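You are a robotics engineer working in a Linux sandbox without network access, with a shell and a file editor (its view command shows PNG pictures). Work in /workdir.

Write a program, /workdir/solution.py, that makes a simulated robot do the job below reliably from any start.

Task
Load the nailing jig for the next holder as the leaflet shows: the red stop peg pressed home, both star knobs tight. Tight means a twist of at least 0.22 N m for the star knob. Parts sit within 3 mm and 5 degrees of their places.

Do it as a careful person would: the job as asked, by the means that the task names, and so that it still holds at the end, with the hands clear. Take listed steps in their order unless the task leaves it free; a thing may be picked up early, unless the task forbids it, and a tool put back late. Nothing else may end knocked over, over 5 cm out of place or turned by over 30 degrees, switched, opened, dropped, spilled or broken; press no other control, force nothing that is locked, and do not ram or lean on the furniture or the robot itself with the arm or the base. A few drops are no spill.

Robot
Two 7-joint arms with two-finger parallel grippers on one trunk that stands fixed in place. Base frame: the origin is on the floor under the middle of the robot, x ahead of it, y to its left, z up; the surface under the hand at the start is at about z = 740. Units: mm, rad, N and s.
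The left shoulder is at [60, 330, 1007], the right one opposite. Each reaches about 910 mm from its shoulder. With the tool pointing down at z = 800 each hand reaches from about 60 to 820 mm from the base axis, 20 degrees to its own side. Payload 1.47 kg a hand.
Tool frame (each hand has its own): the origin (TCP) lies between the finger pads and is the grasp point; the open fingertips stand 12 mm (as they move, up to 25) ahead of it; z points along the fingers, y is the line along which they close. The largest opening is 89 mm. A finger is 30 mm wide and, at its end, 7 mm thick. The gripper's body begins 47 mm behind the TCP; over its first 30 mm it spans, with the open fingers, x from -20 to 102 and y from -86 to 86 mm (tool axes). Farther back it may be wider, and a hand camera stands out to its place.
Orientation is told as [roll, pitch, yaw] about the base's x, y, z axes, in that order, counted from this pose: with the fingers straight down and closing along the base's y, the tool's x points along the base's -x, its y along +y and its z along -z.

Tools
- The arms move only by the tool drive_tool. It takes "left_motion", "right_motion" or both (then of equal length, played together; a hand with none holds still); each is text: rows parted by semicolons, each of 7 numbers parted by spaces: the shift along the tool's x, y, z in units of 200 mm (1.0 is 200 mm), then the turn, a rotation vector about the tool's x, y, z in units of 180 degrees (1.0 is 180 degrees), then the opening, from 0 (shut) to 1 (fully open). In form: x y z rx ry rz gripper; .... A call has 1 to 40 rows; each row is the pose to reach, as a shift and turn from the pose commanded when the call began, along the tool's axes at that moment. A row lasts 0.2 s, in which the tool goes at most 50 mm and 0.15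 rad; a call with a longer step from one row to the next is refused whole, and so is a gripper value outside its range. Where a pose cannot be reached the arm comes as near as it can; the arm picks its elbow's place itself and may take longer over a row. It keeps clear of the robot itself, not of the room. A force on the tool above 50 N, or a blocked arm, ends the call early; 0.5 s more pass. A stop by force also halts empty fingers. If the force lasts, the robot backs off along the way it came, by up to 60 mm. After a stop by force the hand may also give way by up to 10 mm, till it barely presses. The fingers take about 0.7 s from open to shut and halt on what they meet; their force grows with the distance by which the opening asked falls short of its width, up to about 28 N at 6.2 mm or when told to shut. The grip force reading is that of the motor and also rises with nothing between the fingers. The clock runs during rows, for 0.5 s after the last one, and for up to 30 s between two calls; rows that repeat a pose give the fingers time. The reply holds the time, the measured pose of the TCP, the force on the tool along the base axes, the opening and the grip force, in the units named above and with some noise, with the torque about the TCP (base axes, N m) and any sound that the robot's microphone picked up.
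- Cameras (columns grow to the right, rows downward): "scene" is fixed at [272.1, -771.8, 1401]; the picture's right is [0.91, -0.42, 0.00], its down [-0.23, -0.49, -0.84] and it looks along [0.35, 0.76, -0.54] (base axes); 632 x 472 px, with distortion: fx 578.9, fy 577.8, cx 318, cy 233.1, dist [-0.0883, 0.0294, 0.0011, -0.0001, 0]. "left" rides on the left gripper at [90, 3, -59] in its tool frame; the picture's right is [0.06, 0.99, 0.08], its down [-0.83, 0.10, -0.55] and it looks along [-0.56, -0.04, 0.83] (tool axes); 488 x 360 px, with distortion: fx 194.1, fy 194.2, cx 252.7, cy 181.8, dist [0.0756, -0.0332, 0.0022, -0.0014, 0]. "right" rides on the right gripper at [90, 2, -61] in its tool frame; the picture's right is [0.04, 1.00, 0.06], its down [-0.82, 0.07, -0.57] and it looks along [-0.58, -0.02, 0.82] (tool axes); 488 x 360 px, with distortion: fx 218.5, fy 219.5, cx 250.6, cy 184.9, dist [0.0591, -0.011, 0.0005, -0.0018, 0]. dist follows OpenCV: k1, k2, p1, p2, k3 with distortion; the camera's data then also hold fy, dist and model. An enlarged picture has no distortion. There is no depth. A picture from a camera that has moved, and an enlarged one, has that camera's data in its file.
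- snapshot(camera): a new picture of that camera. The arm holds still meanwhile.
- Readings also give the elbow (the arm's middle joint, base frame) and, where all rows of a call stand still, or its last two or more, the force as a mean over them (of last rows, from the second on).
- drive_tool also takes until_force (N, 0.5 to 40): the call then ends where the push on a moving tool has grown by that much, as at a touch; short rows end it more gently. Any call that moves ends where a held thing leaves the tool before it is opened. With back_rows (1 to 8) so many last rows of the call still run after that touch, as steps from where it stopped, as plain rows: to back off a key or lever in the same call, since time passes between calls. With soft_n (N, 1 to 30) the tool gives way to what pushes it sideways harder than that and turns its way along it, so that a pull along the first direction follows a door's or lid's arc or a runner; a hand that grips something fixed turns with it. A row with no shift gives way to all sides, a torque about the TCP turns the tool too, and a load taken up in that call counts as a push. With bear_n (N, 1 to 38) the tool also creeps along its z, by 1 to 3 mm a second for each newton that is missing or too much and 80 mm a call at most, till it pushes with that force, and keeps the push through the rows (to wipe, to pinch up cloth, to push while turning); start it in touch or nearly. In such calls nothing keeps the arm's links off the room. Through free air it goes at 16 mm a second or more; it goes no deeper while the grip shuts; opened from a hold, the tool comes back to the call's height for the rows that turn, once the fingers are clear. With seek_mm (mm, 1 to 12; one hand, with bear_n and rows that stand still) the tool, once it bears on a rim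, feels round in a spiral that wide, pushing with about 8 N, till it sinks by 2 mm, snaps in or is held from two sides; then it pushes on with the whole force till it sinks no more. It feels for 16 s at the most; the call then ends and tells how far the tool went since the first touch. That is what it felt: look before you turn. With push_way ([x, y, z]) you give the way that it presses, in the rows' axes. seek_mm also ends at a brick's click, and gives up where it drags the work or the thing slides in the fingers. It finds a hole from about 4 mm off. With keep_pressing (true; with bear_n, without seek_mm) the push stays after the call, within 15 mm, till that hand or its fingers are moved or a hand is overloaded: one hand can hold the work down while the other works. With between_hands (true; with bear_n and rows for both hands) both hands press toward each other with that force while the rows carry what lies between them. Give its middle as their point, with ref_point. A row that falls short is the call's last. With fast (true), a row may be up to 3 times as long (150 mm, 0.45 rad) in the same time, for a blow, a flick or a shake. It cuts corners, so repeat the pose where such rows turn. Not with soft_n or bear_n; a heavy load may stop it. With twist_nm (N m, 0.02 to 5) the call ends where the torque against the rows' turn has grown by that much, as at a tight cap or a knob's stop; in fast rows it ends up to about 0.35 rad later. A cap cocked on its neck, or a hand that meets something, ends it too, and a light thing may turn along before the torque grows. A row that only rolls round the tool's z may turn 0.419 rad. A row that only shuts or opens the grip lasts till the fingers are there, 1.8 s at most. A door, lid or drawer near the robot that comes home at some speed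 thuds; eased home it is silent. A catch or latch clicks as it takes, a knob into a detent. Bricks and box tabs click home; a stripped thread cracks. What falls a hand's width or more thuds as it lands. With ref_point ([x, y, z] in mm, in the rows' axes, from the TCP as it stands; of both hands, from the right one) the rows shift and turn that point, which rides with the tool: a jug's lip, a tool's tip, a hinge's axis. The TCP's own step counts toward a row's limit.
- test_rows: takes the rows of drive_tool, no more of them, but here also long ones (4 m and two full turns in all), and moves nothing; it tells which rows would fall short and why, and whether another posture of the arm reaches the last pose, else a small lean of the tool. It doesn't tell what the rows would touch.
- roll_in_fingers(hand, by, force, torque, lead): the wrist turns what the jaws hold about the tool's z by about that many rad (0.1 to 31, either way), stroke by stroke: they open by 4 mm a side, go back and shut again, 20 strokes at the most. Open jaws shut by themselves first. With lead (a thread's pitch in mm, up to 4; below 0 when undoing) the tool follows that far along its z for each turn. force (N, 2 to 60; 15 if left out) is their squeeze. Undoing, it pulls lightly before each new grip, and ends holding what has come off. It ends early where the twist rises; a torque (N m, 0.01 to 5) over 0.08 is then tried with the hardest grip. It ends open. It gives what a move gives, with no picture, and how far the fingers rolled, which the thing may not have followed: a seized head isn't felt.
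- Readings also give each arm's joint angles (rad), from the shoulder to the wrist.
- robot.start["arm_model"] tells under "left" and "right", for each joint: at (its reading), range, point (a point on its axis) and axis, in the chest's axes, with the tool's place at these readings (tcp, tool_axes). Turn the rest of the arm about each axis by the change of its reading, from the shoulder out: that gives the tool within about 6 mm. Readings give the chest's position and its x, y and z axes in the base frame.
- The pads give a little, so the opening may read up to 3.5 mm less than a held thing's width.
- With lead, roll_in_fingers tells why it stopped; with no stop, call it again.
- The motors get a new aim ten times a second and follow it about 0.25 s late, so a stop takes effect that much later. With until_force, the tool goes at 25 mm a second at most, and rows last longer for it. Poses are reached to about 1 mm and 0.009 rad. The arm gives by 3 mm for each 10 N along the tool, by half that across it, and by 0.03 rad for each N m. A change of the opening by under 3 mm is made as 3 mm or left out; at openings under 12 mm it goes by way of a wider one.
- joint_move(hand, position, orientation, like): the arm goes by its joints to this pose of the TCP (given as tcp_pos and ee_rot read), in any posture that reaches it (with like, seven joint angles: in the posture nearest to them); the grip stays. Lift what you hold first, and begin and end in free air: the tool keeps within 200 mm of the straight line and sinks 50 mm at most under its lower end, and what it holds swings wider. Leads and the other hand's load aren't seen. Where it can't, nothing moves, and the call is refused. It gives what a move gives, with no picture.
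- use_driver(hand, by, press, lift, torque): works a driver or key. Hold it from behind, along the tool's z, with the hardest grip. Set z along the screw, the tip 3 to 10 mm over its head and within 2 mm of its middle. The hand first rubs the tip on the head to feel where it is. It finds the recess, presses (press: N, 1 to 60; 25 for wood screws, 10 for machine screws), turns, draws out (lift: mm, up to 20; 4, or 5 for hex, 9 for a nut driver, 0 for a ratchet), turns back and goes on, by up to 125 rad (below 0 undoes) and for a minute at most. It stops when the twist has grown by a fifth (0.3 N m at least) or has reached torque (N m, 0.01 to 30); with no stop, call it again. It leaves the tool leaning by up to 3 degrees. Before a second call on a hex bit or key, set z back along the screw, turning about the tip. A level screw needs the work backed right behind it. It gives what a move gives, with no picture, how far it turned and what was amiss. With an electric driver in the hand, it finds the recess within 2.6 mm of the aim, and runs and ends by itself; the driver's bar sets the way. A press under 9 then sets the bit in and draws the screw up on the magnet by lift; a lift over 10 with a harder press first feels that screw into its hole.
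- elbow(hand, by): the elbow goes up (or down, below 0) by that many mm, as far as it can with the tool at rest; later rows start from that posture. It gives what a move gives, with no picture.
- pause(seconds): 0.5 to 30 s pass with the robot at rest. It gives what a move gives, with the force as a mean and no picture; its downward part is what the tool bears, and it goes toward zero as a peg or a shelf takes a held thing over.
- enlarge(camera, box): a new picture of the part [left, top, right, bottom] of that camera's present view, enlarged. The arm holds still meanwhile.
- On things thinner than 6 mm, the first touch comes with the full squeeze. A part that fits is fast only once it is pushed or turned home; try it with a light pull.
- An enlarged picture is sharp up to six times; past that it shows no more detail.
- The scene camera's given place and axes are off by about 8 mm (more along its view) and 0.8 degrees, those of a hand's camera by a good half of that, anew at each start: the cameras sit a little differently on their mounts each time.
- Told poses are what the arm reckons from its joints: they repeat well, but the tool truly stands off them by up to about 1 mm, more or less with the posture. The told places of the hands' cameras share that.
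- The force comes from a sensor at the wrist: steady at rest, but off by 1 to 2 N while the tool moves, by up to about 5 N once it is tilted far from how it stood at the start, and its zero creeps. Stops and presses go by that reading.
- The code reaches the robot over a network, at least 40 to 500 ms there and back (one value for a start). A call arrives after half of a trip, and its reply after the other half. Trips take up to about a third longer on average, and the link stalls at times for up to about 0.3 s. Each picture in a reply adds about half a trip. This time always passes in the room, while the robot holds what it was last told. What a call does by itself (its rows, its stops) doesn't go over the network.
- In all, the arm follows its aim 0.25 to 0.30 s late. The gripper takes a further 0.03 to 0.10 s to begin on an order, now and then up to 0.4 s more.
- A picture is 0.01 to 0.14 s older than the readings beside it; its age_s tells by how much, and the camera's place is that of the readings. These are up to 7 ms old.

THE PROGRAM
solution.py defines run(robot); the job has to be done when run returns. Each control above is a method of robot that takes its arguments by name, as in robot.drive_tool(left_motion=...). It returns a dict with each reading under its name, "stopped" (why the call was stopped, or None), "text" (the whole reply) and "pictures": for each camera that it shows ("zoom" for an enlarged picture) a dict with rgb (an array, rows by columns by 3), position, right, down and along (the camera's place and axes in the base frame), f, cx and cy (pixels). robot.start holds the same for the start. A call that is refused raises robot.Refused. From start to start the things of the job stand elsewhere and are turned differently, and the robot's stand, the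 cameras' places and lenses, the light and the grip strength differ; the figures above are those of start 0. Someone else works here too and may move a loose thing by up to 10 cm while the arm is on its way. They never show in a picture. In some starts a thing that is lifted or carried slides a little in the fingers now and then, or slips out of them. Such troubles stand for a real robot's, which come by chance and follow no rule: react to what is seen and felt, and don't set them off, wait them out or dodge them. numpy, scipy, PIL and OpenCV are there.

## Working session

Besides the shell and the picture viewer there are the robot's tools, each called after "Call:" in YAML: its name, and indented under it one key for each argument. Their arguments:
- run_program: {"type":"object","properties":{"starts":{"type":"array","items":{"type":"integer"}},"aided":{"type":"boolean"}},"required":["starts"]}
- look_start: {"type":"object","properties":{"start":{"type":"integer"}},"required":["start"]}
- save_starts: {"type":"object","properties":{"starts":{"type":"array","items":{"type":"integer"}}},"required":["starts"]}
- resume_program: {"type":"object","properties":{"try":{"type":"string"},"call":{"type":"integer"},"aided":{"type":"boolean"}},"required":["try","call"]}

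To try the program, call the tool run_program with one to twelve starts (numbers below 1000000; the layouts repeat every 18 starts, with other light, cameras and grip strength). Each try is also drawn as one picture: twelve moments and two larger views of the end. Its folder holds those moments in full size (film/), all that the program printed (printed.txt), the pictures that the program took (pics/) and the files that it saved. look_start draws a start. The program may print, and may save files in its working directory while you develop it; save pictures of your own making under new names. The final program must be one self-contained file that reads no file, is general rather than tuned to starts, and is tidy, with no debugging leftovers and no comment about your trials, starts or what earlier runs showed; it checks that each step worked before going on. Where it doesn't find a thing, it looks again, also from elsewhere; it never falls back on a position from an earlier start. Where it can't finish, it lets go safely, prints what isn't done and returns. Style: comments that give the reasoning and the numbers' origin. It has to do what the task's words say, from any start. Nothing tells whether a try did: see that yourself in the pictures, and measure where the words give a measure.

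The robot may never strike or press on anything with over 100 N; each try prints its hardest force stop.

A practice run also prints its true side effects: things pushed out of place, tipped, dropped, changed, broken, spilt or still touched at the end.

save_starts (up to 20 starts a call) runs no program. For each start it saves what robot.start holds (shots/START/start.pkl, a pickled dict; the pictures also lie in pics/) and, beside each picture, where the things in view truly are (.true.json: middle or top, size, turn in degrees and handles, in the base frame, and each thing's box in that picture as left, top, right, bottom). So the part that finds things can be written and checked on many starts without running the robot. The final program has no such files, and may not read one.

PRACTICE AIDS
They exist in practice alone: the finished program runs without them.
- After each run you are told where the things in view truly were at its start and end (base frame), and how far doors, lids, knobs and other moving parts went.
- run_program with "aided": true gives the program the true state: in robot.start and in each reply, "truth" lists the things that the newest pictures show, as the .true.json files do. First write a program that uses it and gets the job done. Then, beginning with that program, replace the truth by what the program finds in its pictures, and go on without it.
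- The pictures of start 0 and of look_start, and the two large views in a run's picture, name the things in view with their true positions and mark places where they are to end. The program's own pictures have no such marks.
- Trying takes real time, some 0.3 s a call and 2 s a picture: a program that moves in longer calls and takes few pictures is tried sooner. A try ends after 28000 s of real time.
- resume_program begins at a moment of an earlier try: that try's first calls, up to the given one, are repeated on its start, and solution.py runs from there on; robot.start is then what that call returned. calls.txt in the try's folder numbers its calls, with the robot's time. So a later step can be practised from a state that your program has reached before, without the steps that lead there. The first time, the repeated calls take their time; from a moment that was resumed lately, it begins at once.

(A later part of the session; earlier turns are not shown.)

```bash
cd /workdir/dev && cat src/p4_arm.py src/p5_plan.py
```

```text
# --------------------------------------------------------------------------
# The arms
# --------------------------------------------------------------------------
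DOWN = np.diag([-1.0, 1.0, -1.0, 1.0])     # the tool at roll = pitch = yaw = 0
WIDEST = 88.8                              # what the opening reads when fully open
OVER_ALL = 135.0                           # the studs, the tallest things, end 115 mm over the table


class Trouble(Exception):
    """A step did not work out; the job then looks at how things are and tries again."""


def pointing_down(x, y, z, yaw):
    return shift(x, y, z) @ turn(EZ, yaw) @ DOWN


def camera_pose(picture):
    axes = Rotation.from_matrix(np.c_[picture["right"], picture["down"], picture["along"]])
    return frame(*axes.as_matrix().T, picture["position"])


class Arm:
    """One arm, its gripper and its camera; readings is shared and always the newest."""

    def __init__(self, robot, readings, side):
        self.robot, self.readings, self.side = robot, readings, side
        self.sign = 1 if side == "left" else -1
        self.model = readings["arm_model"][side]
        self.chest = frame(*np.array(readings["chest axes"]), readings["chest position"])
        self.shoulder = apply(self.chest, self.model["point"][0])
        self.asked = WIDEST
        self.load = self.grip = None       # the body in the fingers, and how it was taken
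        self.fix = np.eye(4)               # the true camera in the frame of the told one
        self.lens = self.call("snapshot", camera=side)["pictures"][side]
        self.mount = inv(self.tool) @ camera_pose(self.lens)
        self.camera = camera_shape(*self.mount[:3, 3])
        self.aim = self.tool               # the pose last commanded, as far as it is known

    def call(self, name, **arguments):
        reply = getattr(self.robot, name)(**arguments)
        self.readings.update(reply)
        if self.load and name != "pause" and (self.opening < 3 or "left the tool" in reply["text"]):
            raise Trouble("it has slipped out of the fingers")
        return reply

    def read(self, name):
        return np.array(self.readings[self.side + "_" + name], float)

    @property
    def tool(self):
        rotation = Rotation.from_euler("xyz", self.read("ee_rot")).as_matrix()
        return frame(*rotation.T, self.read("tcp_pos")) @ DOWN

    @property
    def opening(self):
        return float(self.read("opening"))

    def outline(self, opening):
        """Points on the fingers, and on the rest of the hand, in the tool frame."""
        opening = round(2 * opening) / 2
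        return (finger_shape(opening).surface(2.5),
                np.r_[hand_shape(opening).surface(6.0), self.camera.surface(6.0)])

    def chain(self, joints):
        """The tool's pose and a point and the direction of each joint's axis."""
        T, points, axes = self.chest, [], []
        for q, at, point, axis in zip(joints, *(self.model[k] for k in ("at", "point", "axis"))):
            point, axis = np.array(point), unit(np.array(axis))
            points.append(apply(T, point))
            axes.append(T[:3, :3] @ axis)
            T = T @ shift(*point) @ turn(axis, np.degrees(q - at)) @ shift(*-point)
        return T @ frame(*self.model["tool_axes"], self.model["tcp"]), np.array(points), np.array(axes)

    def posture(self, goal):
        """The plain posture at this pose, or None: joint 3 at zero, so that the elbow stays over
        the line from shoulder to wrist. Left to itself the elbow drifts out toward the wall."""
        hub = apply(goal, [0.0, 0.0, -250.0]) - self.shoulder
        if np.linalg.norm(hub) > 800:
            return None
        bearing = np.arctan2(hub[1], hub[0])
        # Start from the tool pointing down, and lean it over to the goal in a few steps.
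        lean = np.cross(-EZ, goal[:3, 2])
        lean = unit(lean) * np.radians(angle(-EZ, goal[:3, 2]))
        upright = step_of(np.r_[0, 0, 0, -lean]) @ goal
        roll = wrap(self.sign * (yaw_of(upright @ DOWN) - np.degrees(bearing)) - 180.0)
        joints = np.array([-self.sign * bearing, 0.3, 0.0, 1.5, 0.0, 1.3, np.radians(roll)])
        for share in np.minimum(np.arange(40) / 12.0, 1.0):
            aim = step_of(np.r_[0, 0, 0, lean * share]) @ upright
            aim[:3, 3] = self.shoulder + hub + 250.0 * aim[:3, 2]
            tool, points, axes = self.chain(joints)
            error = np.r_[(aim - tool)[:3, 3] / 300.0, six_of(aim @ inv(tool))[3:]]
            if share == 1.0 and np.linalg.norm(error) < 1e-3:
                joints[6] = np.radians(wrap(np.degrees(joints[6])))
                low, high = np.array(self.model["range"]).T
                return joints if np.all((joints > low + 0.1) & (joints < high - 0.1)) else None
            J = np.r_[np.cross(axes, tool[:3, 3] - points).T / 300.0, axes.T]
            J[:, 2] = 0.0
            step = J.T @ np.linalg.solve(J @ J.T + 1e-4 * np.eye(6), error)
            joints += step * min(1.0, 0.3 / np.abs(step).max())
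        return None

    def drawn_in(self, tool, most):
        """The pose, drawn toward the shoulder by up to most mm if it is out of reach; or None."""
        inward = unit((self.shoulder - tool[:3, 3]) * (1, 1, 0))
        poses = (shift(*inward * distance) @ tool for distance in range(0, most + 1, 4))
        return next((pose for pose in poses if self.posture(pose) is not None), None)

    def drive(self, poses, **stops):
        """Rows count from the commanded pose, which is not told. It is reckoned along, and drawn
        a little toward the measured pose, which strays from it by some 0.5 mm at each move."""
        back, grip = inv(self.aim), np.clip(self.asked / WIDEST, 0.0, 1.0)
        steps = [six_of(back @ pose) / np.repeat([200.0, np.pi], 3) for pose in poses]
        rows = ";".join(" ".join("%.5f" % v for v in (*step, grip)) for step in steps)
        reply = self.call("drive_tool", **{self.side + "_motion": rows}, **stops)
        lost = reply["stopped"] or differ(poses[-1], self.tool, 2.5, 1.5)
        self.aim = self.tool if lost else poses[-1] @ step_of(0.25 * six_of(inv(poses[-1]) @ self.tool))
        return reply

    def go(self, goal, speed=30.0, **stops):
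        """Go straight, at most speed mm a row, gently at both ends; False if the arm was stopped."""
        six = six_of(inv(self.aim) @ goal)
        # The sine profile's longest step is pi / 2 of the mean; a row may turn by 0.15 rad.
        count = np.pi / 2 * max(np.linalg.norm(six[:3]) / speed, np.linalg.norm(six[3:]) / 0.12)
        count = int(np.clip(np.ceil(count), 1, 40))
        shares = 0.5 - 0.5 * np.cos(np.arange(1, count + 1) * np.pi / count)
        return not self.drive([self.aim @ step_of(six * share) for share in shares], **stops)["stopped"]

    def feel(self, goal, force, speed=1.5):
        """Creep straight on; True at a touch. The arm stops 0.25 s late, which at 1.5 mm a row
        is 2 mm or 6 N more."""
        six = six_of(inv(self.aim) @ goal)
        count = int(np.clip(np.ceil(np.linalg.norm(six[:3]) / speed), 1, 40))
        path = [self.aim @ step_of(six * k / count) for k in range(1, count + 1)]
        return bool(self.drive(path, until_force=force)["stopped"])

    def swing(self, goal, splits=3):
        """Go by the joints, through free air, into the plain posture at the goal."""
        joints = self.posture(goal)
        if joints is None:
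            raise Trouble("a pose is out of the %s arm's reach" % self.side)
        angles = Rotation.from_matrix((goal @ DOWN)[:3, :3]).as_euler("xyz")
        try:
            reply = self.call("joint_move", hand=self.side, position=goal[:3, 3].tolist(),
                              orientation=angles.tolist(), like=joints.tolist())
        except self.robot.Refused as refusal:
            if not splits:
                raise Trouble("the %s arm was refused: %s" % (self.side, refusal))
            # A long way may be refused where its halves are not.
            self.swing(self.chain((self.read("joint angles") + joints) / 2)[0], splits - 1)
            return self.swing(goal, splits - 1)
        self.aim = self.tool if reply["stopped"] else goal
        if reply["stopped"]:
            raise Trouble("the %s arm was stopped: %s" % (self.side, reply["stopped"]))

    def rest_force(self):
        """The force as a mean over rows that stand still."""
        self.drive([self.aim] * 3)
        return self.read("ft_force")

    def open_to(self, opening):
        self.asked = min(opening, WIDEST)
        self.drive([self.aim] * 2)

    def boxes(self, points, margin, count):
        """Up to count boxes of the picture that show these points and margin mm around them."""
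        lens, size = self.lens, np.array(self.lens["rgb"].shape[1::-1])
        q = apply(inv(self.tool @ self.mount @ self.fix), points).reshape(-1, 3)
        depth = np.maximum(q[:, 2:], 20.0)
        at, rim = np.array([lens["cx"], lens["cy"]]) + lens["f"] * q[:, :2] / depth, lens["f"] * margin / depth
        low, high = np.clip(at - rim, 0, size), np.clip(at + rim, 0, size)

        def share(group):
            return (high[group].max(0) - low[group].min(0)) / size
        groups = [np.arange(len(at))]
        # Halve the largest box again and again; a picture is sharp up to six times.
        while len(groups) < count and share(groups[-1]).max() > 0.2:
            group = groups.pop()
            along = at[group, share(group).argmax()]
            first = along <= (along.min() + along.max()) / 2
            groups = sorted(groups + [g for g in (group[first], group[~first]) if len(g)],
                            key=lambda g: share(g).max())
            if first.all():
                break
        for group in groups:
            half = size / 2 * np.clip(share(group).max(), 1 / 6, 1.0)
            middle = np.clip((low[group].min(0) + high[group].max(0)) / 2, half, size - half)
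            yield [int(round(v)) for v in (*(middle - half), *(middle + half))]


# --------------------------------------------------------------------------
# The leaflet, and ways to bring a part to its seat
# --------------------------------------------------------------------------
def side_seat(side):
    return side_frame(side) @ shift(-0.4, side * 4.2, 45.42) @ turn(EY, -SIDE_TAPER) @ UPRIGHT


# Seats are in the jig's frame. From hover mm above its seat, clear of what guides it, a part goes
# down by touch, until the force; it is in if it stops at most short mm above the seat.
Part = namedtuple("Part", "name kind seat hover force short")
GUIDE_LEVEL = SIDE_TOP + SLAT_THICK + 1.2  # the slats' edges are not quite level
PARTS = [
    Part("core", "core", np.eye(4), 42, 10, 2.5),
    Part("far side slat", "side", side_seat(1), 38, 5, 2.5),
    Part("near side slat", "side", side_seat(-1), 38, 5, 2.5),
    Part("face slat", "face", shift(0, 0, SIDE_TOP + SLAT_THICK / 2 + 0.4), 20, 5, 2.5),
    Part("stop peg", "peg", shift(*PEG_HOLE, 0), 17, 8, 9.0),
    Part("nail guide", "guide", shift(0, 0, GUIDE_LEVEL), 18, 6, 2.5),
    Part("left knob", "knob", shift(-STUD_X, 0, GUIDE_LEVEL + GUIDE_THICK), 13, 4, 9.5),
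    Part("right knob", "knob", shift(STUD_X, 0, GUIDE_LEVEL + GUIDE_THICK), 13, 4, 9.5),
]

# The turns that leave a part looking the same.
TURNS = {
    "core": [np.eye(4)], "guide": [np.eye(4)],
    "side": [np.eye(4), turn(EX, 180)], "face": [np.eye(4), turn(EX, 180)],
    "knob": [turn(EZ, yaw) for yaw in range(0, 360, 60)],
    "peg": [turn(EZ, yaw) for yaw in range(0, 360, 30)],
}

STEEPEST = 62.0                            # a hand tilted further would lie on the table
Grip = namedtuple("Grip", "cost tool width")       # the tool's pose in the part's frame
Way = namedtuple("Way", "arm grip pose opening")   # the part's pose, and the opening to come and go


def back(tool, distance):
    return tool @ shift(0, 0, -distance)


def pinches(kind, s):
    """Where the fingertips may stand on a part of scale s: (cost, place, width).

    The place's z points to the hand, and the fingers close along its y. Deep pinches near the
    middle cost least; the dear ones serve a part that has fallen over.
    """
    below, flank = turn(EX, 180), turn(EX, -90)

    def across(half, taper, x):
        """A tapered part meets the pads at their edge, 14.6 mm from their middle."""
        return 2 * (half * s - np.tan(np.radians(taper)) * (x - 14.6))

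    if kind in ("core", "guide"):
        base, length, width = (CORE_BODY, 80.8, CORE_HANDLE) if kind == "core" else (GUIDE_THICK, 48, GUIDE_HANDLE)
        for up in (3.5, 6, 8.5, 11):
            yield 3 + up / 5, shift(0, 0, base * s + up) @ turn(EZ, 90), length * s
            for x in (0, -18, 18) if kind == "core" else (0,):
                yield up / 5 + abs(x) / 12, shift(x, 0, base * s + up), width * s
    if kind == "core":
        for x in (-42, 0, 42):
            yield 4, below @ shift(x, 0, -20), across(33.43, TAPER, x)
            for side in (-1, 1):
                ledge = shift(x, side * (33.43 * s - 13), CORE_BODY * s / 2) @ turn(EX, -side * 90)
                yield 4, turn(EZ, -side * TAPER) @ ledge, CORE_BODY * s
    if kind == "guide":
        for x in (25, 45):
            yield 4 + x / 25, below @ shift(x, 0, -9), across(41.5, TAPER, x)
    if kind in ("side", "face"):
        half, taper = (SIDE_HALF, SIDE_TAPER) if kind == "side" else (FACE_HALF, TAPER)
        for x in (0, -22, 22, -48, 48):
            for depth in (22, 17, 12):
                place = turn(EZ, -taper) @ shift(x, half * s - depth, 0) @ flank
                yield abs(x) / 25 + (22 - depth) / 8, place, SLAT_THICK * s
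        for x in (0, 10, 14, 18, 22, -45, 45, 64):
            width = across(half, taper, x)
            for cost, beyond in ((0, 2), (1, -1.5)):
                place = shift(x, 0, -SLAT_THICK * s / 2 - beyond)
                yield cost + (x / 28) ** 2 + max(0, width - 81) / 1.5, place, width
    if kind == "peg":
        yield 0, shift(0, 0, (PEG_TOP - 24) * s), PEG_HEAD * s
        yield 4, shift(0, 0, 22 * s) @ turn(EY, 90) @ shift(0, 0, -8), 18.1 * s
    if kind == "knob":
        for yaw, width in ((0, 35.5), (-10, 37), (10, 37), (-20, 37.8), (20, 37.8), (30, 38)):
            for x, up in ((0, 4), (-5, 4), (5, 4), (0, 9.5)):
                yield abs(yaw) / 6 + abs(x) / 4 + (up - 4) / 2, turn(EZ, yaw) @ shift(x, 0, up), width * s
        yield 4, below @ shift(0, 0, -3.6), 18 * s


@lru_cache(maxsize=None)
def grips_on(kind, scale):
    """Each pinch with the camera to either side and the wrist leaning in the pads' plane: that
    gains reach, and lets two hands hold one part. A knob is to be turned, so it is held straight."""
    leans = (0,) if kind == "knob" else (0, -10, 10, -20, 20, -30, 30, 45, 60)
    return [Grip(cost, back(alike @ place @ turn(EZ, side) @ DOWN @ turn(EY, lean), tip_ahead(width)), width)
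            for cost, place, width in pinches(kind, scale) if width < WIDEST - 4
            for alike in TURNS[kind] for side in (0, 180) for lean in leans]


def tilt_of(tool):
    return angle(tool[:3, 2], -EZ)


def strain(arm, tool):
    """What speaks against a pose: a tilted tool, a stretched arm, and a wrist far from the roll
    that has the camera on the robot's side and most of a turn to the right left."""
    x, y, _ = back(tool, 250)[:3, 3] - arm.shoulder
    roll = wrap(yaw_of(tool @ DOWN) - np.degrees(np.arctan2(y, x)) + 45)
    tilt = tilt_of(tool) / 22
    return tilt + tilt ** 2 + max(0.0, np.hypot(x, y) - 600) / 70 + abs(roll) / 180


class Obstacles:
    """Points, and planes as poses whose z points into the free side."""

    def __init__(self, points, planes=()):
        self.tree, self.planes = cKDTree(points, balanced_tree=False), planes

    def miss(self, points, gap):
        if any(((points - plane[:3, 3]) @ plane[:3, 2]).min() < gap - 0.5 for plane in self.planes):
            return False
        near = points[np.all((points > self.tree.mins - gap) & (points < self.tree.maxes + gap), axis=1)]
        return not len(near) or self.tree.query(near, distance_upper_bound=gap)[0].min() >= gap

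    def let_by(self, arm, tool, opening, gaps=(1.5, 5.0)):
        """The fingers' shape is known well, that of the rest of the hand only roughly."""
        return all(self.miss(apply(tool, points), gap) for points, gap in zip(arm.outline(opening), gaps))


class Ways:
    """How the hands can take a part and bring it to its seat, among the things that stand about."""

    def __init__(self, arms, part, jig, room, table, whim):
        self.arms, self.room, self.table = arms, room, table
        self.own = Obstacles(SHAPES[part.kind].surface(1.0) * jig.scale)
        self.seats = [jig.pose @ scaled(part.seat, jig.scale) @ alike for alike in TURNS[part.kind]]
        lowest = apply(part.seat, SHAPES[part.kind].corners())[:, 2].min()
        self.rise = max(part.hover, (STUD_TOP - lowest) * jig.scale + 6)     # clear of the studs
        # Whim shuffles grips of about equal cost, so that a new try may go another way.
        self.grips = [grip._replace(cost=grip.cost + whim()) for grip in grips_on(part.kind, jig.scale)]
        self.best_grips = {}

    def access(self, arm, grip, pose):
        """The way to hold the part at this pose, if the open hand can get there along its fingers
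        and the shut one can go straight up."""
        tool = pose @ grip.tool
        if (tilt_of(tool) > STEEPEST or arm.posture(raised(tool, 42)) is None
                or not all(self.room.let_by(arm, raised(tool, h), grip.width) for h in (0, 15, 30, 50, 80))):
            return None
        opening = self.opening(arm, grip, lambda tool, opening: self.room.let_by(arm, pose @ tool, opening))
        if opening and all(arm.posture(p) is not None for p in (back(tool, 40), tool)):
            return Way(arm, grip, pose, opening)
        return None

    def opening(self, arm, grip, lets_by):
        """The widest opening that passes. Shutting fingers also move ahead, into the part."""
        nearly_shut = min(grip.width + 6, WIDEST)
        if lets_by(grip.tool, nearly_shut) and self.own.let_by(arm, grip.tool, nearly_shut):
            for opening in np.minimum(grip.width + np.array([24, 16, 10]), WIDEST):
                if all(lets_by(tool, opening) and self.own.let_by(arm, tool, opening)
                       for tool in (back(grip.tool, d) for d in (0, 12, 25, 45))):
                    return opening
        return None

    def seat_cost(self, arm, grip):
        return min((strain(arm, seat @ grip.tool) for seat in self.seats
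                    if tilt_of(seat @ grip.tool) < STEEPEST), default=np.inf)

    def placing(self, arm, grip):
        seats = sorted(self.seats, key=lambda seat: strain(arm, seat @ grip.tool))
        for way in filter(None, (self.access(arm, grip, seat) for seat in seats)):
            if arm.drawn_in(raised(way.pose @ grip.tool, self.rise), 12) is not None:
                return way
        return None

    def last_grips(self, arm):
        """The best few grips with which this arm can seat the part, and what they cost."""
        if arm not in self.best_grips:
            costs = [(grip.cost + self.seat_cost(arm, grip), grip) for grip in self.grips]
            costs = sorted((option for option in costs if option[0] < np.inf), key=FIRST)
            self.best_grips[arm] = list(islice((option for option in costs if self.placing(arm, option[1])), 60))
        return self.best_grips[arm]

    def passing(self, giver, held, limit=np.inf):
        """The cheapest way, below the limit, in which the other hand can take the part over in
        the air and then seat it: (cost, way)."""
        taker = self.arms[giver is self.arms[0]]
        hand = Obstacles(apply(held.tool, np.concatenate(giver.outline(held.width))))
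        # Two arms disagree by up to 3 mm, and the part may slide: a narrow gap costs extra.
        options = [(cost + extra + (angle(held.tool[:3, 2], grip.tool[:3, 2]) / 70) ** 2, gap, grip)
                   for cost, grip in self.last_grips(taker) for extra, gap in ((0, 16.0), (5, 4.0))]
        for cost, gap, grip in sorted(options, key=FIRST):
            opening = cost < limit and self.opening(
                taker, grip, lambda tool, opening: hand.let_by(taker, tool, opening, (gap, gap + 6)))
            pose = self.meeting(giver, held, taker, grip) if opening else None
            if pose is not None:
                return cost, Way(taker, grip, pose, opening)
        return np.inf, None

    def meeting(self, giver, held, taker, grip):
        """A pose of the part between the arms at which each hand comes from its own side."""
        options = []
        for tilt, bearing, roll in product(range(0, 91, 15), (0, -30, 30), range(0, 360, 15)):
            giving = turn(EZ, bearing) @ turn(EX, -giver.sign * tilt) @ pointing_down(0, 0, 0, roll)
            taking = giving @ inv(held.tool) @ grip.tool
            if taking[2, 2] < 0.05 and taking[1, 2] * taker.sign < 0.05:
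                cost = tilt ** 2 + tilt_of(taking) ** 2 + (40 * taking[0, 2]) ** 2 + bearing ** 2
                options.append((cost, giving @ inv(held.tool)))
        points = np.r_[self.own.tree.data, apply(held.tool, np.concatenate(giver.outline(held.width))),
                       apply(grip.tool, np.concatenate(taker.outline(WIDEST)))]
        for _, pose in sorted(options, key=FIRST)[:25]:
            pose[:3, 3] = 540.0, 0.0, 0.0
            pose = raised(pose, self.table + OVER_ALL - apply(pose, points)[:, 2].min())
            if all(arm.posture(back(pose @ tool, d)) is not None
                   for arm, tool in ((giver, held.tool), (taker, grip.tool)) for d in (0, 110)):
                return pose
        return None

    def first_grips(self, pose):
        return sorted(((grip.cost + strain(arm, pose @ grip.tool), arm, grip) for arm in self.arms
                       for grip in self.grips if tilt_of(pose @ grip.tool) < STEEPEST), key=FIRST)

    def straight(self, pose):
        """The cheapest way to take the part with a grip that can also seat it: (cost, way)."""
        options = [(cost + self.seat_cost(arm, grip), arm, grip) for cost, arm, grip in self.first_grips(pose)]
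        for cost, arm, grip in sorted(options, key=FIRST):
            way = cost < np.inf and self.access(arm, grip, pose)
            if way and self.placing(arm, grip):
                return cost, way
        return np.inf, None

    def roundabout(self, pose):
        """The same by way of the other hand. Failing that, any way to take the part, so that it
        can be put down where it is easier to get at."""
        least, best = np.inf, None
        ways = ((cost, self.access(arm, grip, pose)) for cost, arm, grip in self.first_grips(pose))
        for cost, way in islice((option for option in ways if option[1]), 60):
            total = cost + self.passing(way.arm, way.grip, least - cost)[0]
            if best is None or total < least:
                least, best = total, way
        return least, best
```

```bash
cd /workdir/dev && cat src/p6_bench.py
```

```text
# --------------------------------------------------------------------------
# Moving about the table, and finding what is on it
# --------------------------------------------------------------------------
SEEN = 0.35     # support for a thing that is there is 0.5 to 0.9, for chance edges up to 0.3


class Bench:
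    """The two arms and what they know of the things on the table."""

    def __init__(self, robot):
        readings = dict(robot.start)
        self.arms = self.left, self.right = [Arm(robot, readings, side) for side in ("left", "right")]
        self.jig = None
        self.seated = {}                   # name: the body in that seat
        self.loose = []                    # parts that lie about, and the rack and the peg's block
        self.missed = {}                   # kind: the body as it was last known
        self.failures = 0                  # in the step at hand

    @property
    def scale(self):
        return self.jig.scale

    @property
    def table(self):
        return self.jig.pose[2, 3] - PLATE_THICK * self.scale

    def body(self, kind, pose):
        return Body(SHAPES[kind], pose, self.scale)

    def lying(self, kind):
        return [body for body in self.loose if body.kind == kind]

    def things(self, but=None):
        """All that is known to stand on the table."""
        return [body for body in (self.jig, *self.seated.values(), *self.loose) if body not in (None, but)]

    def room(self, but=None):
        """What the hands must keep off. The leaflet's stand leans back behind the jig and the wall
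        runs to its left; the board and the plane taken for them lie a little nearer than they do."""
        foot = self.jig.pose @ shift(0, 0, -PLATE_THICK * self.scale)
        leaflet = apply(foot @ shift(0, 118, 0) @ turn(EX, -18), SHAPES["leaflet"].surface(3.0))
        return Obstacles(np.concatenate([leaflet] + [thing.surface(1.5) for thing in self.things(but)]),
                         [shift(0, 0, self.table), foot @ shift(-490) @ turn(EY, 90)])

    # ---- moving ----
    def other(self, arm):
        return self.arms[arm is self.left]

    def headroom(self, arm, tool):
        """By how much the hand and its load pass over all things at this pose. Until the table is
        measured it is taken 20 mm higher than the task tells."""
        points = np.concatenate(arm.outline(arm.opening) + ((arm.load.surface(4.0),) if arm.load else ()))
        return apply(tool, points)[:, 2].min() - (self.table if self.jig else 760.0) - OVER_ALL

    def aloft(self, arm, tool, extra=0.0):
        """The pose raised over all things, and drawn in to the shoulder if it is out of reach there."""
        tool = raised(tool, max(0.0, extra - self.headroom(arm, tool)))
        # Near the ends of the wrist's turn there is no plain posture, yet the arm may stand there.
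        for roll in (0, 40):
            pose = arm.drawn_in(tool @ turn(EZ, roll), 120)
            if pose is not None:
                return pose @ turn(EZ, -roll)
        raise Trouble("a pose is out of the %s arm's reach" % arm.side)

    def travel(self, arm, goal):
        """Up, and over to above the goal; higher if the hand would dip as its joints swing."""
        extra = 0.0
        for _ in range(3):
            up, over = self.aloft(arm, arm.aim, extra), self.aloft(arm, goal, extra)
            if up[2, 3] > arm.aim[2, 3] + 2:
                arm.go(up)
            joints = arm.posture(over)
            if joints is None:
                break
            path = np.linspace(arm.read("joint angles"), joints, 12)
            dip = -min(self.headroom(arm, arm.chain(q)[0]) for q in path)
            if dip < 10:
                break
            extra += dip
        if differ(arm.tool, over, 2, 1):
            arm.swing(over)

    def park(self, arm):
        """Out of the other arm's way, with the camera turned to the jig."""
        goal = pointing_down(420, 260 * arm.sign, 1060, -45 * arm.sign)
        if differ(arm.tool, goal, 10, 5):
            self.travel(arm, goal)

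    def visit(self, arm, goal):
        self.park(self.other(arm))
        self.travel(arm, goal)

    # ---- looking ----
    def pictures(self, arm, points=None, margin=5.0, count=1):
        boxes = [[0, 0, *arm.lens["rgb"].shape[1::-1]]] if points is None else arm.boxes(points, margin, count)
        return [View(arm, self.arms, arm.call("enlarge", camera=arm.side, box=box)["pictures"]["zoom"])
                for box in boxes]

    def look(self, arm, bodies, margin, count):
        """Enlarged pictures of all that shows of these bodies."""
        outlook = Outlook(arm, self.arms)
        points = np.concatenate([outlook.visible(body, self.things(), 3.0)[1] for body in bodies])
        return self.pictures(arm, apply(outlook.camera, points) if len(points) else None, margin, count)

    def survey(self, arm):
        """From here the camera sees the arm's half of the table and the jig; after a failure, from
        another side."""
        x, y, yaw = [(500, 200, 0), (540, 120, 20), (480, 270, -25)][self.failures % 3]
        self.visit(arm, pointing_down(x, y * arm.sign, 1060, yaw * arm.sign))

    def calibrate(self, arm):
        """Find the jig, and with it and the fingers the camera's true place on the hand."""
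        self.jig, arm.fix = None, np.eye(4)
        self.survey(arm)
        own = [self.pictures(arm, apply(arm.tool, [0, s * 47, 5]), 22)[0] for s in (-1, 1)]
        fingers = own[1].fingers = own[0].fingers
        moves = arm.mount @ grid((15, 15, 24), (1, 1, 3)) @ inv(arm.mount)
        choose(own, fingers, scan(own, fingers, moves, cell=1.2), spread(3, 0.5), (), (2.5, 1.5, 1.0, 0.7))
        arm.fix = inv(arm.mount) @ inv(fingers.pose) @ arm.mount
        fingers.pose = np.eye(4)
        views = self.pictures(arm) + own
        # Its plate lies on the table, at about z = 740, and its pins are on the side away from the robot.
        found = [(score, Body(SHAPES["jig"], pose, scale)) for scale in (0.93, 0.97, 1.01)
                 for score, pose in search(views[0], Body(SHAPES["jig"], shift(0, 0, 740 + PLATE_THICK), scale),
                                           np.arange(-120, -59, 2.0), (540, -180), (780, 180), 1)]
        jig = max(found, key=FIRST)[1]
        free = {jig: spread(10, [0.2, 0.2, 2])}
        fit(views, free, reaches=(6, 4, 3, 2), calibrate=True, spacing=2.5)
        # Seen from three sides, the mount's errors differ from those of the jig's place.
        for yaw in (0, 135, 270):
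            arm.swing(pointing_down(590, 10 * arm.sign, 970, yaw * arm.sign))
            views = self.look(arm, [jig], 10, 1) + views
            fit(views, free, reaches=(6, 4, 2.5, 1.5, 0.8), calibrate=True, spacing=2.5)
        if support(views[:3], jig) < 0.5:
            raise Trouble("the jig is not to be seen")
        self.jig = jig
        return views

    def sight(self, arm, body, count=2, moves=None):
        """Look closely at a body and put its pose right; gives how well it is borne out."""
        views, others = self.look(arm, [body], 9 if moves is None else 20, count), self.things(body)
        moves = grid(2.4 * body.play[:3], 1.2) if moves is None else moves
        return choose(views, body, [body.pose] + scan(views, body, moves, others), body.play, others)

    def gauge(self, arm, body, moves, uncertain):
        """The same for a part in or over the jig, and for the jig as this arm reckons it from here.

        A hand's camera sees the slat between its fingers edge on. So the parked hand looks on from
        the side; the jig in its picture tells how far the two arms disagree.
        """
        views = self.look(arm, [body], 10, 2) + self.look(arm, [self.jig], 6, 1)
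        aside = self.look(self.other(arm), [body, self.jig], 8, 1)
        before, seen, hiding = self.jig.pose, self.body("jig", self.jig.pose), [body, *self.things(self.jig)]
        fit(views, {self.jig: spread(1.5, [0.2, 0.2, 0.4])}, hiding)
        for part in self.seated.values():
            part.pose = self.jig.pose @ inv(before) @ part.pose
        fit(aside, {seen: spread(3, 0.3)}, hiding, (6, 4, 2.5, 1.5, 1.0))
        if support(aside, seen, hiding) > SEEN:
            aside[0].told, aside[0].stand = self.jig.pose @ inv(seen.pose) @ aside[0].told, views[0].stand
            views += aside
        others = self.things(body)
        return choose(views, body, [body.pose] + scan(views, body, moves, others), uncertain, others)

    # ---- finding ----
    def find_resting(self, arm, kind, count):
        """Find things of a kind that stand as they should on this arm's side, until count are known."""
        self.survey(arm)
        wide, known, found = self.pictures(arm), self.things(), []
        yaws = {"peg": [0.0], "knob": range(0, 60, 6), "block": range(0, 90, 5), "rack": range(-180, 0, 4)}
        rest = self.body(kind, shift(0, 0, self.table + BLOCK_TOP * self.scale * (kind == "peg")))
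        low, high = sorted([-120 * arm.sign, 460 * arm.sign])
        for score, pose in search(wide[0], rest, yaws.get(kind, range(-180, 180, 4)),
                                  (370, low), (830, high), 12, known):
            body = self.body(kind, pose)
            body.play = gliding(body, EZ, 2.5, 3)
            found.append((score + choose(wide, body, [pose], body.play, known, (4, 2.5, 1.5)), body))
        for _, body in sorted(found, key=FIRST, reverse=True)[:count + 3]:
            alike = self.lying(kind)
            if (len(alike) < count and all(np.linalg.norm((body.pose - other.pose)[:2, 3]) > 25 for other in alike)
                    and self.sight(arm, body, 1) > SEEN + 0.1):
                self.loose.append(body)

    def find_racked(self, arm):
        """Find the rack, and which slat stands in which slot, and which way round."""
        before, self.loose = self.loose, [body for body in self.loose if not body.racked]
        self.find_resting(arm, "rack", 1)
        if not self.lying("rack"):
            self.loose = before
            return
        rack, = self.lying("rack")
        rack.racked = True
        views = self.pictures(arm, apply(rack.pose, [(x, y, z) for x, y in oblong(90, 60) for z in (0, 90)]), 5, 2)
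        for slot in (-1, 0, 1):
            results = []
            for (kind, half, taper), flip in product([("side", SIDE_HALF, SIDE_TAPER), ("face", FACE_HALF, TAPER)],
                                                     (0, 180)):
                pose = shift(0, slot * SLOT_PITCH, SLOT_FLOOR + half) @ turn(EZ, flip) @ turn(EY, taper)
                slat = self.body(kind, rack.pose @ scaled(pose @ UPRIGHT, self.scale))
                # In its slot a slat can slide lengthwise and lean a little.
                poses = [slat.pose @ shift(x) for x in (0, -3, 3)]
                results.append((choose(views, slat, poses, spread([2, 0.7, 0.7], [2, 0.5, 0.3]),
                                       self.things(), (2, 1.2, 0.8)), slat))
            score, slat = max(results, key=FIRST)
            if score > SEEN and all(differ(slat.pose, other.pose, 15, 360) for other in self.lying(slat.kind)):
                slat.racked, slat.play = True, spread([2.5, 0.7, 2], [2, 1, 0.4])
                self.loose.append(slat)

    def scour(self, kind, spot):
        """Find a part that lies anyhow, on anything, within some 120 mm of a spot: it is where the
        pictures show depth that neither the table nor a known thing explains."""
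        arm = self.left if spot[1] > 0 else self.right
        x, y = np.asarray(spot[:2]) - arm.shoulder[:2]
        tool = pointing_down(*spot[:2], self.table + 210, np.degrees(np.arctan2(y, x)) + 30 * arm.sign)
        tool = self.aloft(arm, tool @ shift(-20)) @ shift(35)
        self.visit(arm, tool)
        views = []
        for x, y in ((0, 0), (-30, 0), (0, 30), (30, 0), (0, -30)):
            arm.go(tool @ shift(x, y))
            views += self.pictures(arm, [*spot[:2], self.table + 30], 125)
        points = relief(views, self.table + np.arange(-12.0, 150.0))
        points = points[(points[:, 2] > self.table + 3.5) & (self.room().tree.query(points)[0] > 4)]
        body, others = self.body(kind, np.eye(4)), self.things()
        body.stray = True
        for clump in clumps(points, np.ptp(body.shape.corners(), axis=0).max() / 2, 3):
            poses = matches(clump, body, self.table, 8)
            if (poses and choose(views[:3], body, poses, spread(3, 3), others, (4, 3, 2, 1.2)) > SEEN - 0.1
                    and self.sight(arm, body) > SEEN + 0.1):
                self.loose.append(body)
                return

    def stock(self, kind, count, thorough=True):
        """Look, from one place after another, until so many loose parts of this kind are known."""
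        last = self.missed.get(kind, self.jig)
        arms = self.arms if kind in ("side", "face", "peg") else self.arms[::-1]
        usual = [partial(self.find_racked, arm) if kind in ("side", "face")
                 else partial(self.find_resting, arm, kind, count) for arm in arms]
        spots = sorted([last.pose[:2, 3], *product((470, 600, 730), range(-375, 376, 150))],
                       key=lambda spot: np.linalg.norm(spot - last.pose[:2, 3]))
        anyhow = [partial(self.scour, kind, spot) for spot in spots if thorough]
        for look in anyhow[:3] + usual + anyhow[3:] if last.stray else usual + anyhow:
            if len(self.lying(kind)) < count:
                look()
```

```bash
cd /workdir/dev && cat src/p7_job.py
```

```text
# --------------------------------------------------------------------------
# The job
# --------------------------------------------------------------------------
class Job(Bench):
    def __init__(self, robot):
        super().__init__(robot)
        self.begun = False
        self.fastened = []                 # names of parts, once for each time that they proved fast
        self.homes = {}                    # kind: the pose from which one was last taken
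        self.shaken = False                # something has fallen or jammed since the jig was examined
        self.chance = np.random.default_rng(0)

    def seat(self, part):
        return self.jig.pose @ scaled(part.seat, self.scale)

    def ways(self, part, body=None):
        return Ways(self.arms, part, self.jig, self.room(body), self.table,
                    lambda: self.chance.random() * self.failures)

    def waiting(self, kind):
        return [part for part in PARTS if part.kind == kind and part.name not in self.seated]

    def begin(self):
        """Find all things first: each one is also in the way of the hands."""
        views = self.calibrate(self.left) + self.calibrate(self.right)
        fit(views, {self.jig: spread(3, [0.1, 0.1, 1])}, reaches=(4, 2.5, 1.5, 1, 0.8),
            calibrate=True, spacing=2.5)
        for kind in ("core", "guide", "knob", "side", "peg"):
            self.stock(kind, len(self.waiting(kind)), thorough=False)
        self.find_resting(self.left, "block", 1)
        self.begun = True

    def forget(self, body):
        """A body is not where it was thought to be."""
        self.loose = [other for other in self.loose if other is not body]
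        self.seated = {name: other for name, other in self.seated.items() if other is not body}
        self.fastened = [name for name in self.fastened if name in self.seated]
        self.missed[body.kind] = body

    # ---- taking ----
    def take(self, way, body):
        """Look once more from just behind the grip, go in by touch and shut the fingers."""
        arm, grip = way.arm, way.grip
        if not arm.go(back(body.pose @ grip.tool, 35), until_force=5):
            raise Trouble("the hand met something")
        if self.sight(arm, body) < SEEN or tilt_of(body.pose @ grip.tool) > tilt_of(arm.tool) + 15:
            raise Trouble("it is no longer where it was")
        arm.go(back(body.pose @ grip.tool, 30), 10, until_force=5)
        arm.feel(body.pose @ grip.tool, 5, 2.5)
        if (inv(body.pose @ grip.tool) @ arm.tool)[2, 3] < -3:
            raise Trouble("the fingers met something")
        arm.open_to(0)
        # The pads give: the opening may read 3.5 mm less than the width.
        if not max(grip.width - 4.5, 4) < arm.opening < grip.width + 3:
            arm.open_to(way.opening)
            raise Trouble("the fingers missed it")
        pose = inv(arm.tool) @ body.pose
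        pose[1, 3] -= (pose @ grip.tool)[1, 3]         # the pads centre it
        arm.load, arm.grip = Body(body.shape, pose, self.scale, arm), grip

    def pick(self, way, body):
        arm = way.arm
        self.park(self.other(arm))
        self.travel(arm, back(body.pose @ way.grip.tool, 35))
        arm.open_to(way.opening)
        self.forget(body)                              # should this fail, it is looked for anew
        if self.sight(arm, body) < SEEN or tilt_of(body.pose @ way.grip.tool) > STEEPEST + 5:
            raise Trouble("it is no longer where it was")
        self.take(way, body)
        if not body.stray:
            self.homes[body.kind] = body.pose
        if not arm.go(raised(arm.aim, 40), 15, until_force=35):
            self.release(arm, way.opening)
            raise Trouble("it is stuck")
        return arm

    def fetch(self, part):
        """Find a part of this kind and pick it up; gives the arm that holds it."""
        self.stock(part.kind, len(self.waiting(part.kind)))
        # One that has fallen goes first: it may lie on the other, or in the jig.
        bodies = [body for body in self.lying(part.kind) if body.stray] or self.lying(part.kind)
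        if not bodies:
            raise Trouble("it is not to be found")
        choices = [(self.ways(part, body), body) for body in bodies]
        for plan in (Ways.straight, Ways.roundabout):
            options = [(*plan(ways, body.pose), body) for ways, body in choices]
            for _, way, body in sorted(options, key=FIRST):
                if way:
                    return self.pick(way, body)
        self.forget(bodies[0])
        raise Trouble("no hand can get at it")

    def slides(self, arm):
        """How the load may have slid and swung between the pads; held by tapered edges, also turned."""
        pads = shift(0, 0, tip_ahead(arm.opening) - 7)
        moves = [grid((12, 0, 10), 1.5) @ pads @ turn(EY, pitch) @ turn(EZ, roll) @ inv(pads)
                 for pitch in range(-14, 15, 2) for roll in (range(-4, 5, 2) if arm.opening > 42 else [0])]
        return inv(arm.load.pose) @ np.concatenate(moves) @ arm.load.pose

    def hand_over(self, giver, way):
        taker, meeting = way.arm, way.pose @ giver.grip.tool
        self.visit(giver, meeting)
        giver.go(meeting)
        body = self.body(giver.load.kind, giver.tool @ giver.load.pose)
        taker.open_to(way.opening)
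        taker.swing(back(way.pose @ way.grip.tool, 110))
        if self.sight(taker, body, 2, self.slides(giver)) < SEEN:
            raise Trouble("the other hand does not see it")
        if differ(inv(giver.tool) @ body.pose, inv(giver.grip.tool), 9, 7):
            giver.load.pose = inv(giver.tool) @ body.pose
            giver.grip = giver.grip._replace(tool=inv(giver.load.pose))
            raise Trouble("it has slid too far for the grip that the other hand meant to take")
        self.take(way, body)
        self.release(giver, giver.opening + 14)
        giver.go(back(giver.aim, 70), 20)
        return taker

    # ---- putting ----
    def measure(self, arm):
        """How the load sits in the fingers."""
        if self.gauge(arm, arm.load, self.slides(arm), gliding(arm.load, EY, 2, 2)) < SEEN:
            raise Trouble("it is not in the fingers as it was")

    def lower(self, part, way, ways):
        """Bring the load over its seat and down until it touches; if that is too soon, up again
        and down a little to one side."""
        def goal():
            return self.jig.pose @ seat @ inv(arm.load.pose)
        arm, seat = way.arm, inv(self.jig.pose) @ way.pose
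        self.visit(arm, way.pose @ way.grip.tool)
        self.measure(arm)
        over = arm.drawn_in(raised(goal(), ways.rise + 6), 40)
        if over is None or not ways.room.let_by(arm, way.pose @ inv(arm.load.pose), arm.opening + 4, (0.6, 2)):
            arm.grip = arm.grip._replace(tool=inv(arm.load.pose))
            raise Trouble("it has slid too far to be seated in the way that was meant")
        if np.linalg.norm((arm.aim - goal())[:2, 3]) > 4:
            arm.go(over, 15, until_force=part.force)
        for x, y in ((0, 0), (0, 0), (1.2, 0), (-1.2, 0), (0, 1.2), (0, -1.2)):
            arm.go(raised(goal(), part.hover), 10, until_force=part.force)
            self.measure(arm)
            arm.go(shift(x, y, part.hover) @ goal(), 10, until_force=part.force)
            arm.feel(shift(x, y, -3) @ goal(), part.force)
            if (arm.tool - goal())[2, 3] < part.short and (part.kind != "knob" or self.engage(arm)):
                return
            arm.go(raised(arm.aim, 6), 10)
        self.shaken = True
        raise Trouble("it does not go into its seat")

    def release(self, arm, opening):
        body = self.body(arm.load.kind, arm.tool @ arm.load.pose)
        arm.load = None
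        arm.open_to(opening)
        arm.go(back(arm.aim, 40), 10)
        return body

    def resting_places(self, arm, room):
        """Where such a part stood before; else clear spots of the table, with the hand above it."""
        load = arm.load
        if load.kind in self.homes:
            yield from self.homes.pop(load.kind) @ np.array(TURNS[load.kind])
        up = max(np.r_[np.eye(3), -np.eye(3)], key=lambda axis: -axis @ load.pose[2, :3])
        rest = inv(frame(np.roll(up, 1), np.cross(up, np.roll(up, 1)), up, [0, 0, 0]))
        points = load.shape.surface(4.0) * self.scale
        height = self.table - apply(rest, points)[:, 2].min()
        for x, y, yaw in product(range(490, 700, 40), range(300, -300, -40), range(0, 360, 90)):
            pose = shift(x, y * arm.sign, height) @ turn(EZ, yaw) @ rest
            if room.miss(apply(raised(pose, 30), points), 30):
                yield pose

    def put_down(self, arm):
        """Set the load down by touch, outside the jig."""
        ways = self.ways(self.waiting(arm.load.kind)[0])
        places = (ways.access(arm, arm.grip, pose) for pose in self.resting_places(arm, ways.room))
        way = next(filter(None, places), None)
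        if way is None:
            raise Trouble("there is no room to put it down")
        goal = way.pose @ arm.grip.tool
        self.visit(arm, goal)
        if arm.go(raised(goal, 40), until_force=4):
            arm.feel(raised(goal, -10), 4)
        self.loose.append(self.release(arm, way.opening))

    def examine(self, arm, part):
        """Look at a part in the jig: its shift (mm) and turn (degrees) from its seat, or None."""
        body = self.seated[part.name]
        before = body.pose
        if self.gauge(arm, body, grid((6, 6, 6), 1.2), spread(2, 2)) < SEEN:
            body.pose = before
            return None
        off = inv(self.seat(part)) @ body.pose
        turned = min(np.linalg.norm(six_of(off @ alike)[3:]) for alike in TURNS[part.kind])
        return off[:3, 3], angle(off[:3, 2], EZ) if part.kind in ("peg", "knob") else np.degrees(turned)

    def confirm(self, arm, part):
        """A part that is not in its seat counts as loose again. The task allows 3 mm and 5 degrees;
        the pictures are good to about 0.7 mm and 1 degree. A peg stands proud until it is pressed."""
        body = self.seated[part.name]
        for _ in range(2):
            found = self.examine(arm, part)
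            if found and np.linalg.norm(found[0][:2 if part.kind == "peg" else 3]) < 2.3 and found[1] < 3.5:
                return
            self.visit(arm, self.over_jig(arm))
        self.forget(body)
        body.stray = True
        if found:
            self.loose.append(body)
        raise Trouble("the %s is not in its seat" % part.name)

    def over_jig(self, arm):
        return pointing_down(*self.jig.pose[:2, 3] - (20, 0), self.table + 200, 10 * arm.sign)

    def review(self):
        """See that a mishap has not shifted the parts that no others hold down."""
        self.shaken = False
        self.visit(self.right, self.over_jig(self.right))
        for part in reversed(PARTS):
            if part.name in self.seated and part.kind not in ("peg", "knob"):
                self.confirm(self.right, part)
                if part.kind in ("face", "guide"):
                    break

    def clear_jig(self, but):
        """Take off the jig what has fallen on it and is not yet due."""
        for body in [body for body in self.loose if body.stray and body.kind != but]:
            if np.all(np.abs(apply(inv(self.jig.pose), body.surface(4.0))[:, :2]) < (100, 70), axis=1).any():
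                way = self.ways(self.waiting(body.kind)[0], body).roundabout(body.pose)[1]
                if way:
                    self.put_down(self.pick(way, body))

    def load(self, part):
        arm = next((arm for arm in self.arms if arm.load), None)
        if arm and arm.load.kind != part.kind:
            arm = self.put_down(arm)
        if arm is None:
            if self.shaken:
                self.stock(part.kind, len(self.waiting(part.kind)))
                self.review()
            self.clear_jig(part.kind)
            arm = self.fetch(part)
        ways = self.ways(part)
        way = ways.placing(arm, arm.grip)
        if way is None:
            way = ways.passing(arm, arm.grip)[1]
            if way is None:
                self.put_down(arm)
                raise Trouble("as it was held it could not be seated")
            arm = self.hand_over(arm, way)
            way = ways.placing(arm, arm.grip)
        self.lower(part, way, ways)
        self.seated[part.name] = self.release(arm, way.opening)
        if part.kind != "knob":                        # that one was tried with a pull
            self.confirm(arm, part)

    # ---- fastening ----
    def upright_over(self, body, place, width, yaws):
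        """The easier arm, and its tool pose with the fingertips at this place on the body."""
        options = [(arm, back(place @ turn(EZ, yaw) @ DOWN, tip_ahead(width)))
                   for arm in self.arms for yaw in yaws]
        room = self.room(body)
        for arm, tool in sorted(options, key=lambda option: strain(*option)):
            if arm.posture(raised(tool, 40)) is not None and room.let_by(arm, tool, width + 14):
                return arm, tool
        raise Trouble("no hand can get at it")

    def press(self, part):
        """Press the peg home with the shut fingers; gripped, it would slide up between them."""
        top = raised(self.seat(part), PEG_TOP * self.scale)
        arm, tool = self.upright_over(self.seated[part.name], top, 0, range(0, 360, 15))
        self.visit(arm, raised(tool, 35))
        arm.open_to(0)
        arm.go(raised(tool, 14), 10, until_force=3)
        touched = arm.feel(raised(tool, -5), 3)
        # The arm gives way under the push, sideways too, which would cock the peg in its hole.
        # So the push grows in steps, and each one yields to the side force of the last. Push fits
        # take up to 35 N; the robot stops at 50 N.
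        rest, moved, snapped = arm.rest_force(), np.zeros(3), False
        for _ in range(25 if touched else 0):
            push = arm.read("ft_force") - rest
            if (push[2] > 40 and (snapped or np.linalg.norm(push[:2]) < 3)) or (arm.tool - tool)[2, 3] < -5:
                break
            step = np.r_[0.2 * push[:2], -np.clip(0.5 * (43 - push[2]), 0, 3.5)]
            reply = arm.drive([shift(*step) @ arm.aim] * 3)
            moved += step
            snapped = snapped or "snap" in reply["text"]
            if reply["stopped"]:
                break
        arm.go(shift(*-moved) @ arm.aim, 8)
        arm.go(raised(tool, 40))
        arm.open_to(60)
        found = self.examine(arm, part)
        # Unpressed it stands 5 mm proud. Where the pictures don't show it, the sound has to do.
        if not (found[0][2] < 1.5 + snapped if found else snapped):
            self.confirm(arm, part)
            raise Trouble("it has not gone home")
        self.fastened.append(part.name)

    def engage(self, arm):
        """Start the knob on its stud under a light push, and try it with a light pull: the fingers
        must not open before the thread holds it."""
        start, knob = arm.aim, arm.aim @ arm.load.pose
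        free = 165 + arm.sign * np.degrees(arm.read("joint angles")[6])      # what the wrist can still turn
        path = [knob @ turn(EZ, -yaw) @ inv(arm.load.pose) for yaw in np.arange(0, min(free, 300), 8)]
        arm.drive(path, bear_n=5)
        low = arm.tool
        arm.feel(raised(arm.aim, 9), 9, 1.0)
        if (arm.tool - low)[2, 3] < 3.5:
            arm.go(low, 5)
            return True
        arm.drive([raised(pose, 9) for pose in path[::-1] + [start]], until_force=9)
        return False

    def tighten(self, part):
        """Run a knob down, if it isn't, until it withstands a twist."""
        knob, width = self.seated[part.name], 35.5 * self.scale
        place = shift(*self.seat(part)[:2, 3], knob.pose[2, 3] + 4) @ turn(EZ, yaw_of(knob.pose))
        arm, tool = self.upright_over(knob, place, width, range(0, 360, 60))
        self.visit(arm, raised(tool, 20))
        arm.open_to(width + 14)
        arm.go(raised(tool, 20), 10, until_force=4)
        arm.feel(tool, 4)
        # It takes about six turns, of which one call makes three. The twists asked for are over
        # the 0.22 N m of the task, as the wrist feels them only to some 0.03 N m.
        for rolls_left in reversed(range(6)):
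            arm.open_to(0)
            gripped = abs(arm.opening - width) < 4
            twist = [arm.aim @ turn(EZ, 0.3 * k) for k in range(1, 25)]
            firm = gripped and "torque" in (arm.drive(twist, twist_nm=0.27)["stopped"] or "")
            if firm or not gripped or not rolls_left:
                break
            arm.call("roll_in_fingers", hand=arm.side, by=25.0, torque=0.32, lead=1.5 * self.scale)
            arm.aim = arm.tool
        arm.open_to(width + 14)
        arm.go(raised(arm.aim, 40), 10)
        found = self.examine(arm, part)
        if not gripped and not found:
            self.forget(knob)
            knob.stray = True
        if not firm or (found and found[0][2] > 3):
            raise Trouble("it is not tight on the guide")
        self.fastened.append(part.name)

    # ---- the whole ----
    def steps(self):
        """What is still to do, in the leaflet's order: (name, action)."""
        if not self.begun:
            yield "find the jig", self.begin
        for part in PARTS:
            if part.name not in self.seated:
                yield "seat the " + part.name, partial(self.load, part)
            if part.kind == "peg" and part.name not in self.fastened:
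                yield "press the stop peg home", partial(self.press, part)
            if part.kind == "knob" and part.name not in self.fastened:
                yield "tighten the " + part.name, partial(self.tighten, part)
        # The second knob may draw the guide down from under the first.
        if self.fastened.count(PARTS[-2].name) < 2:
            yield "try the %s again" % PARTS[-2].name, partial(self.tighten, PARTS[-2])

    def recover(self, let_go):
        """Note what has fallen, back empty hands off, and if asked put down what is held."""
        self.left.call("pause", seconds=1.5)           # emptied fingers shut, what fell comes to rest
        for arm in self.arms:
            arm.aim = arm.tool
            if arm.load and arm.opening < 3:
                body = self.body(arm.load.kind, arm.tool @ arm.load.pose)
                arm.load, body.stray, self.shaken = None, True, True
                self.forget(body)
            if not arm.load and self.headroom(arm, arm.tool) < 100:
                arm.go(back(arm.aim, 50), 15, until_force=10)
        for arm in self.arms:
            if arm.load and let_go:
                self.put_down(arm)

    def attempt(self, name, action):
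        try:
            action()
            return True
        except (Trouble, self.left.robot.Refused) as trouble:
            print("Could not %s: %s." % (name, trouble))
            return False

    def run(self):
        """A step gets six tries in a row; a part that fails twice as it is held is taken anew."""
        for _ in range(45):
            step = next(self.steps(), None)
            if step is None or self.failures == 6:
                break
            self.failures = 0 if self.attempt(*step) else self.failures + 1
            if self.failures:
                self.attempt("get clear", partial(self.recover, self.failures % 2 == 0))
        for arm in self.arms:
            if arm.load:
                self.attempt("let go", partial(self.put_down, arm))
        for arm in self.arms:
            self.attempt("take the %s hand away" % arm.side, partial(self.park, arm))
        undone = [name for name, _ in self.steps()]
        print("Not done: %s." % "; ".join(undone) if undone else "The jig is loaded.")


def run(robot):
    Job(robot).run()
```

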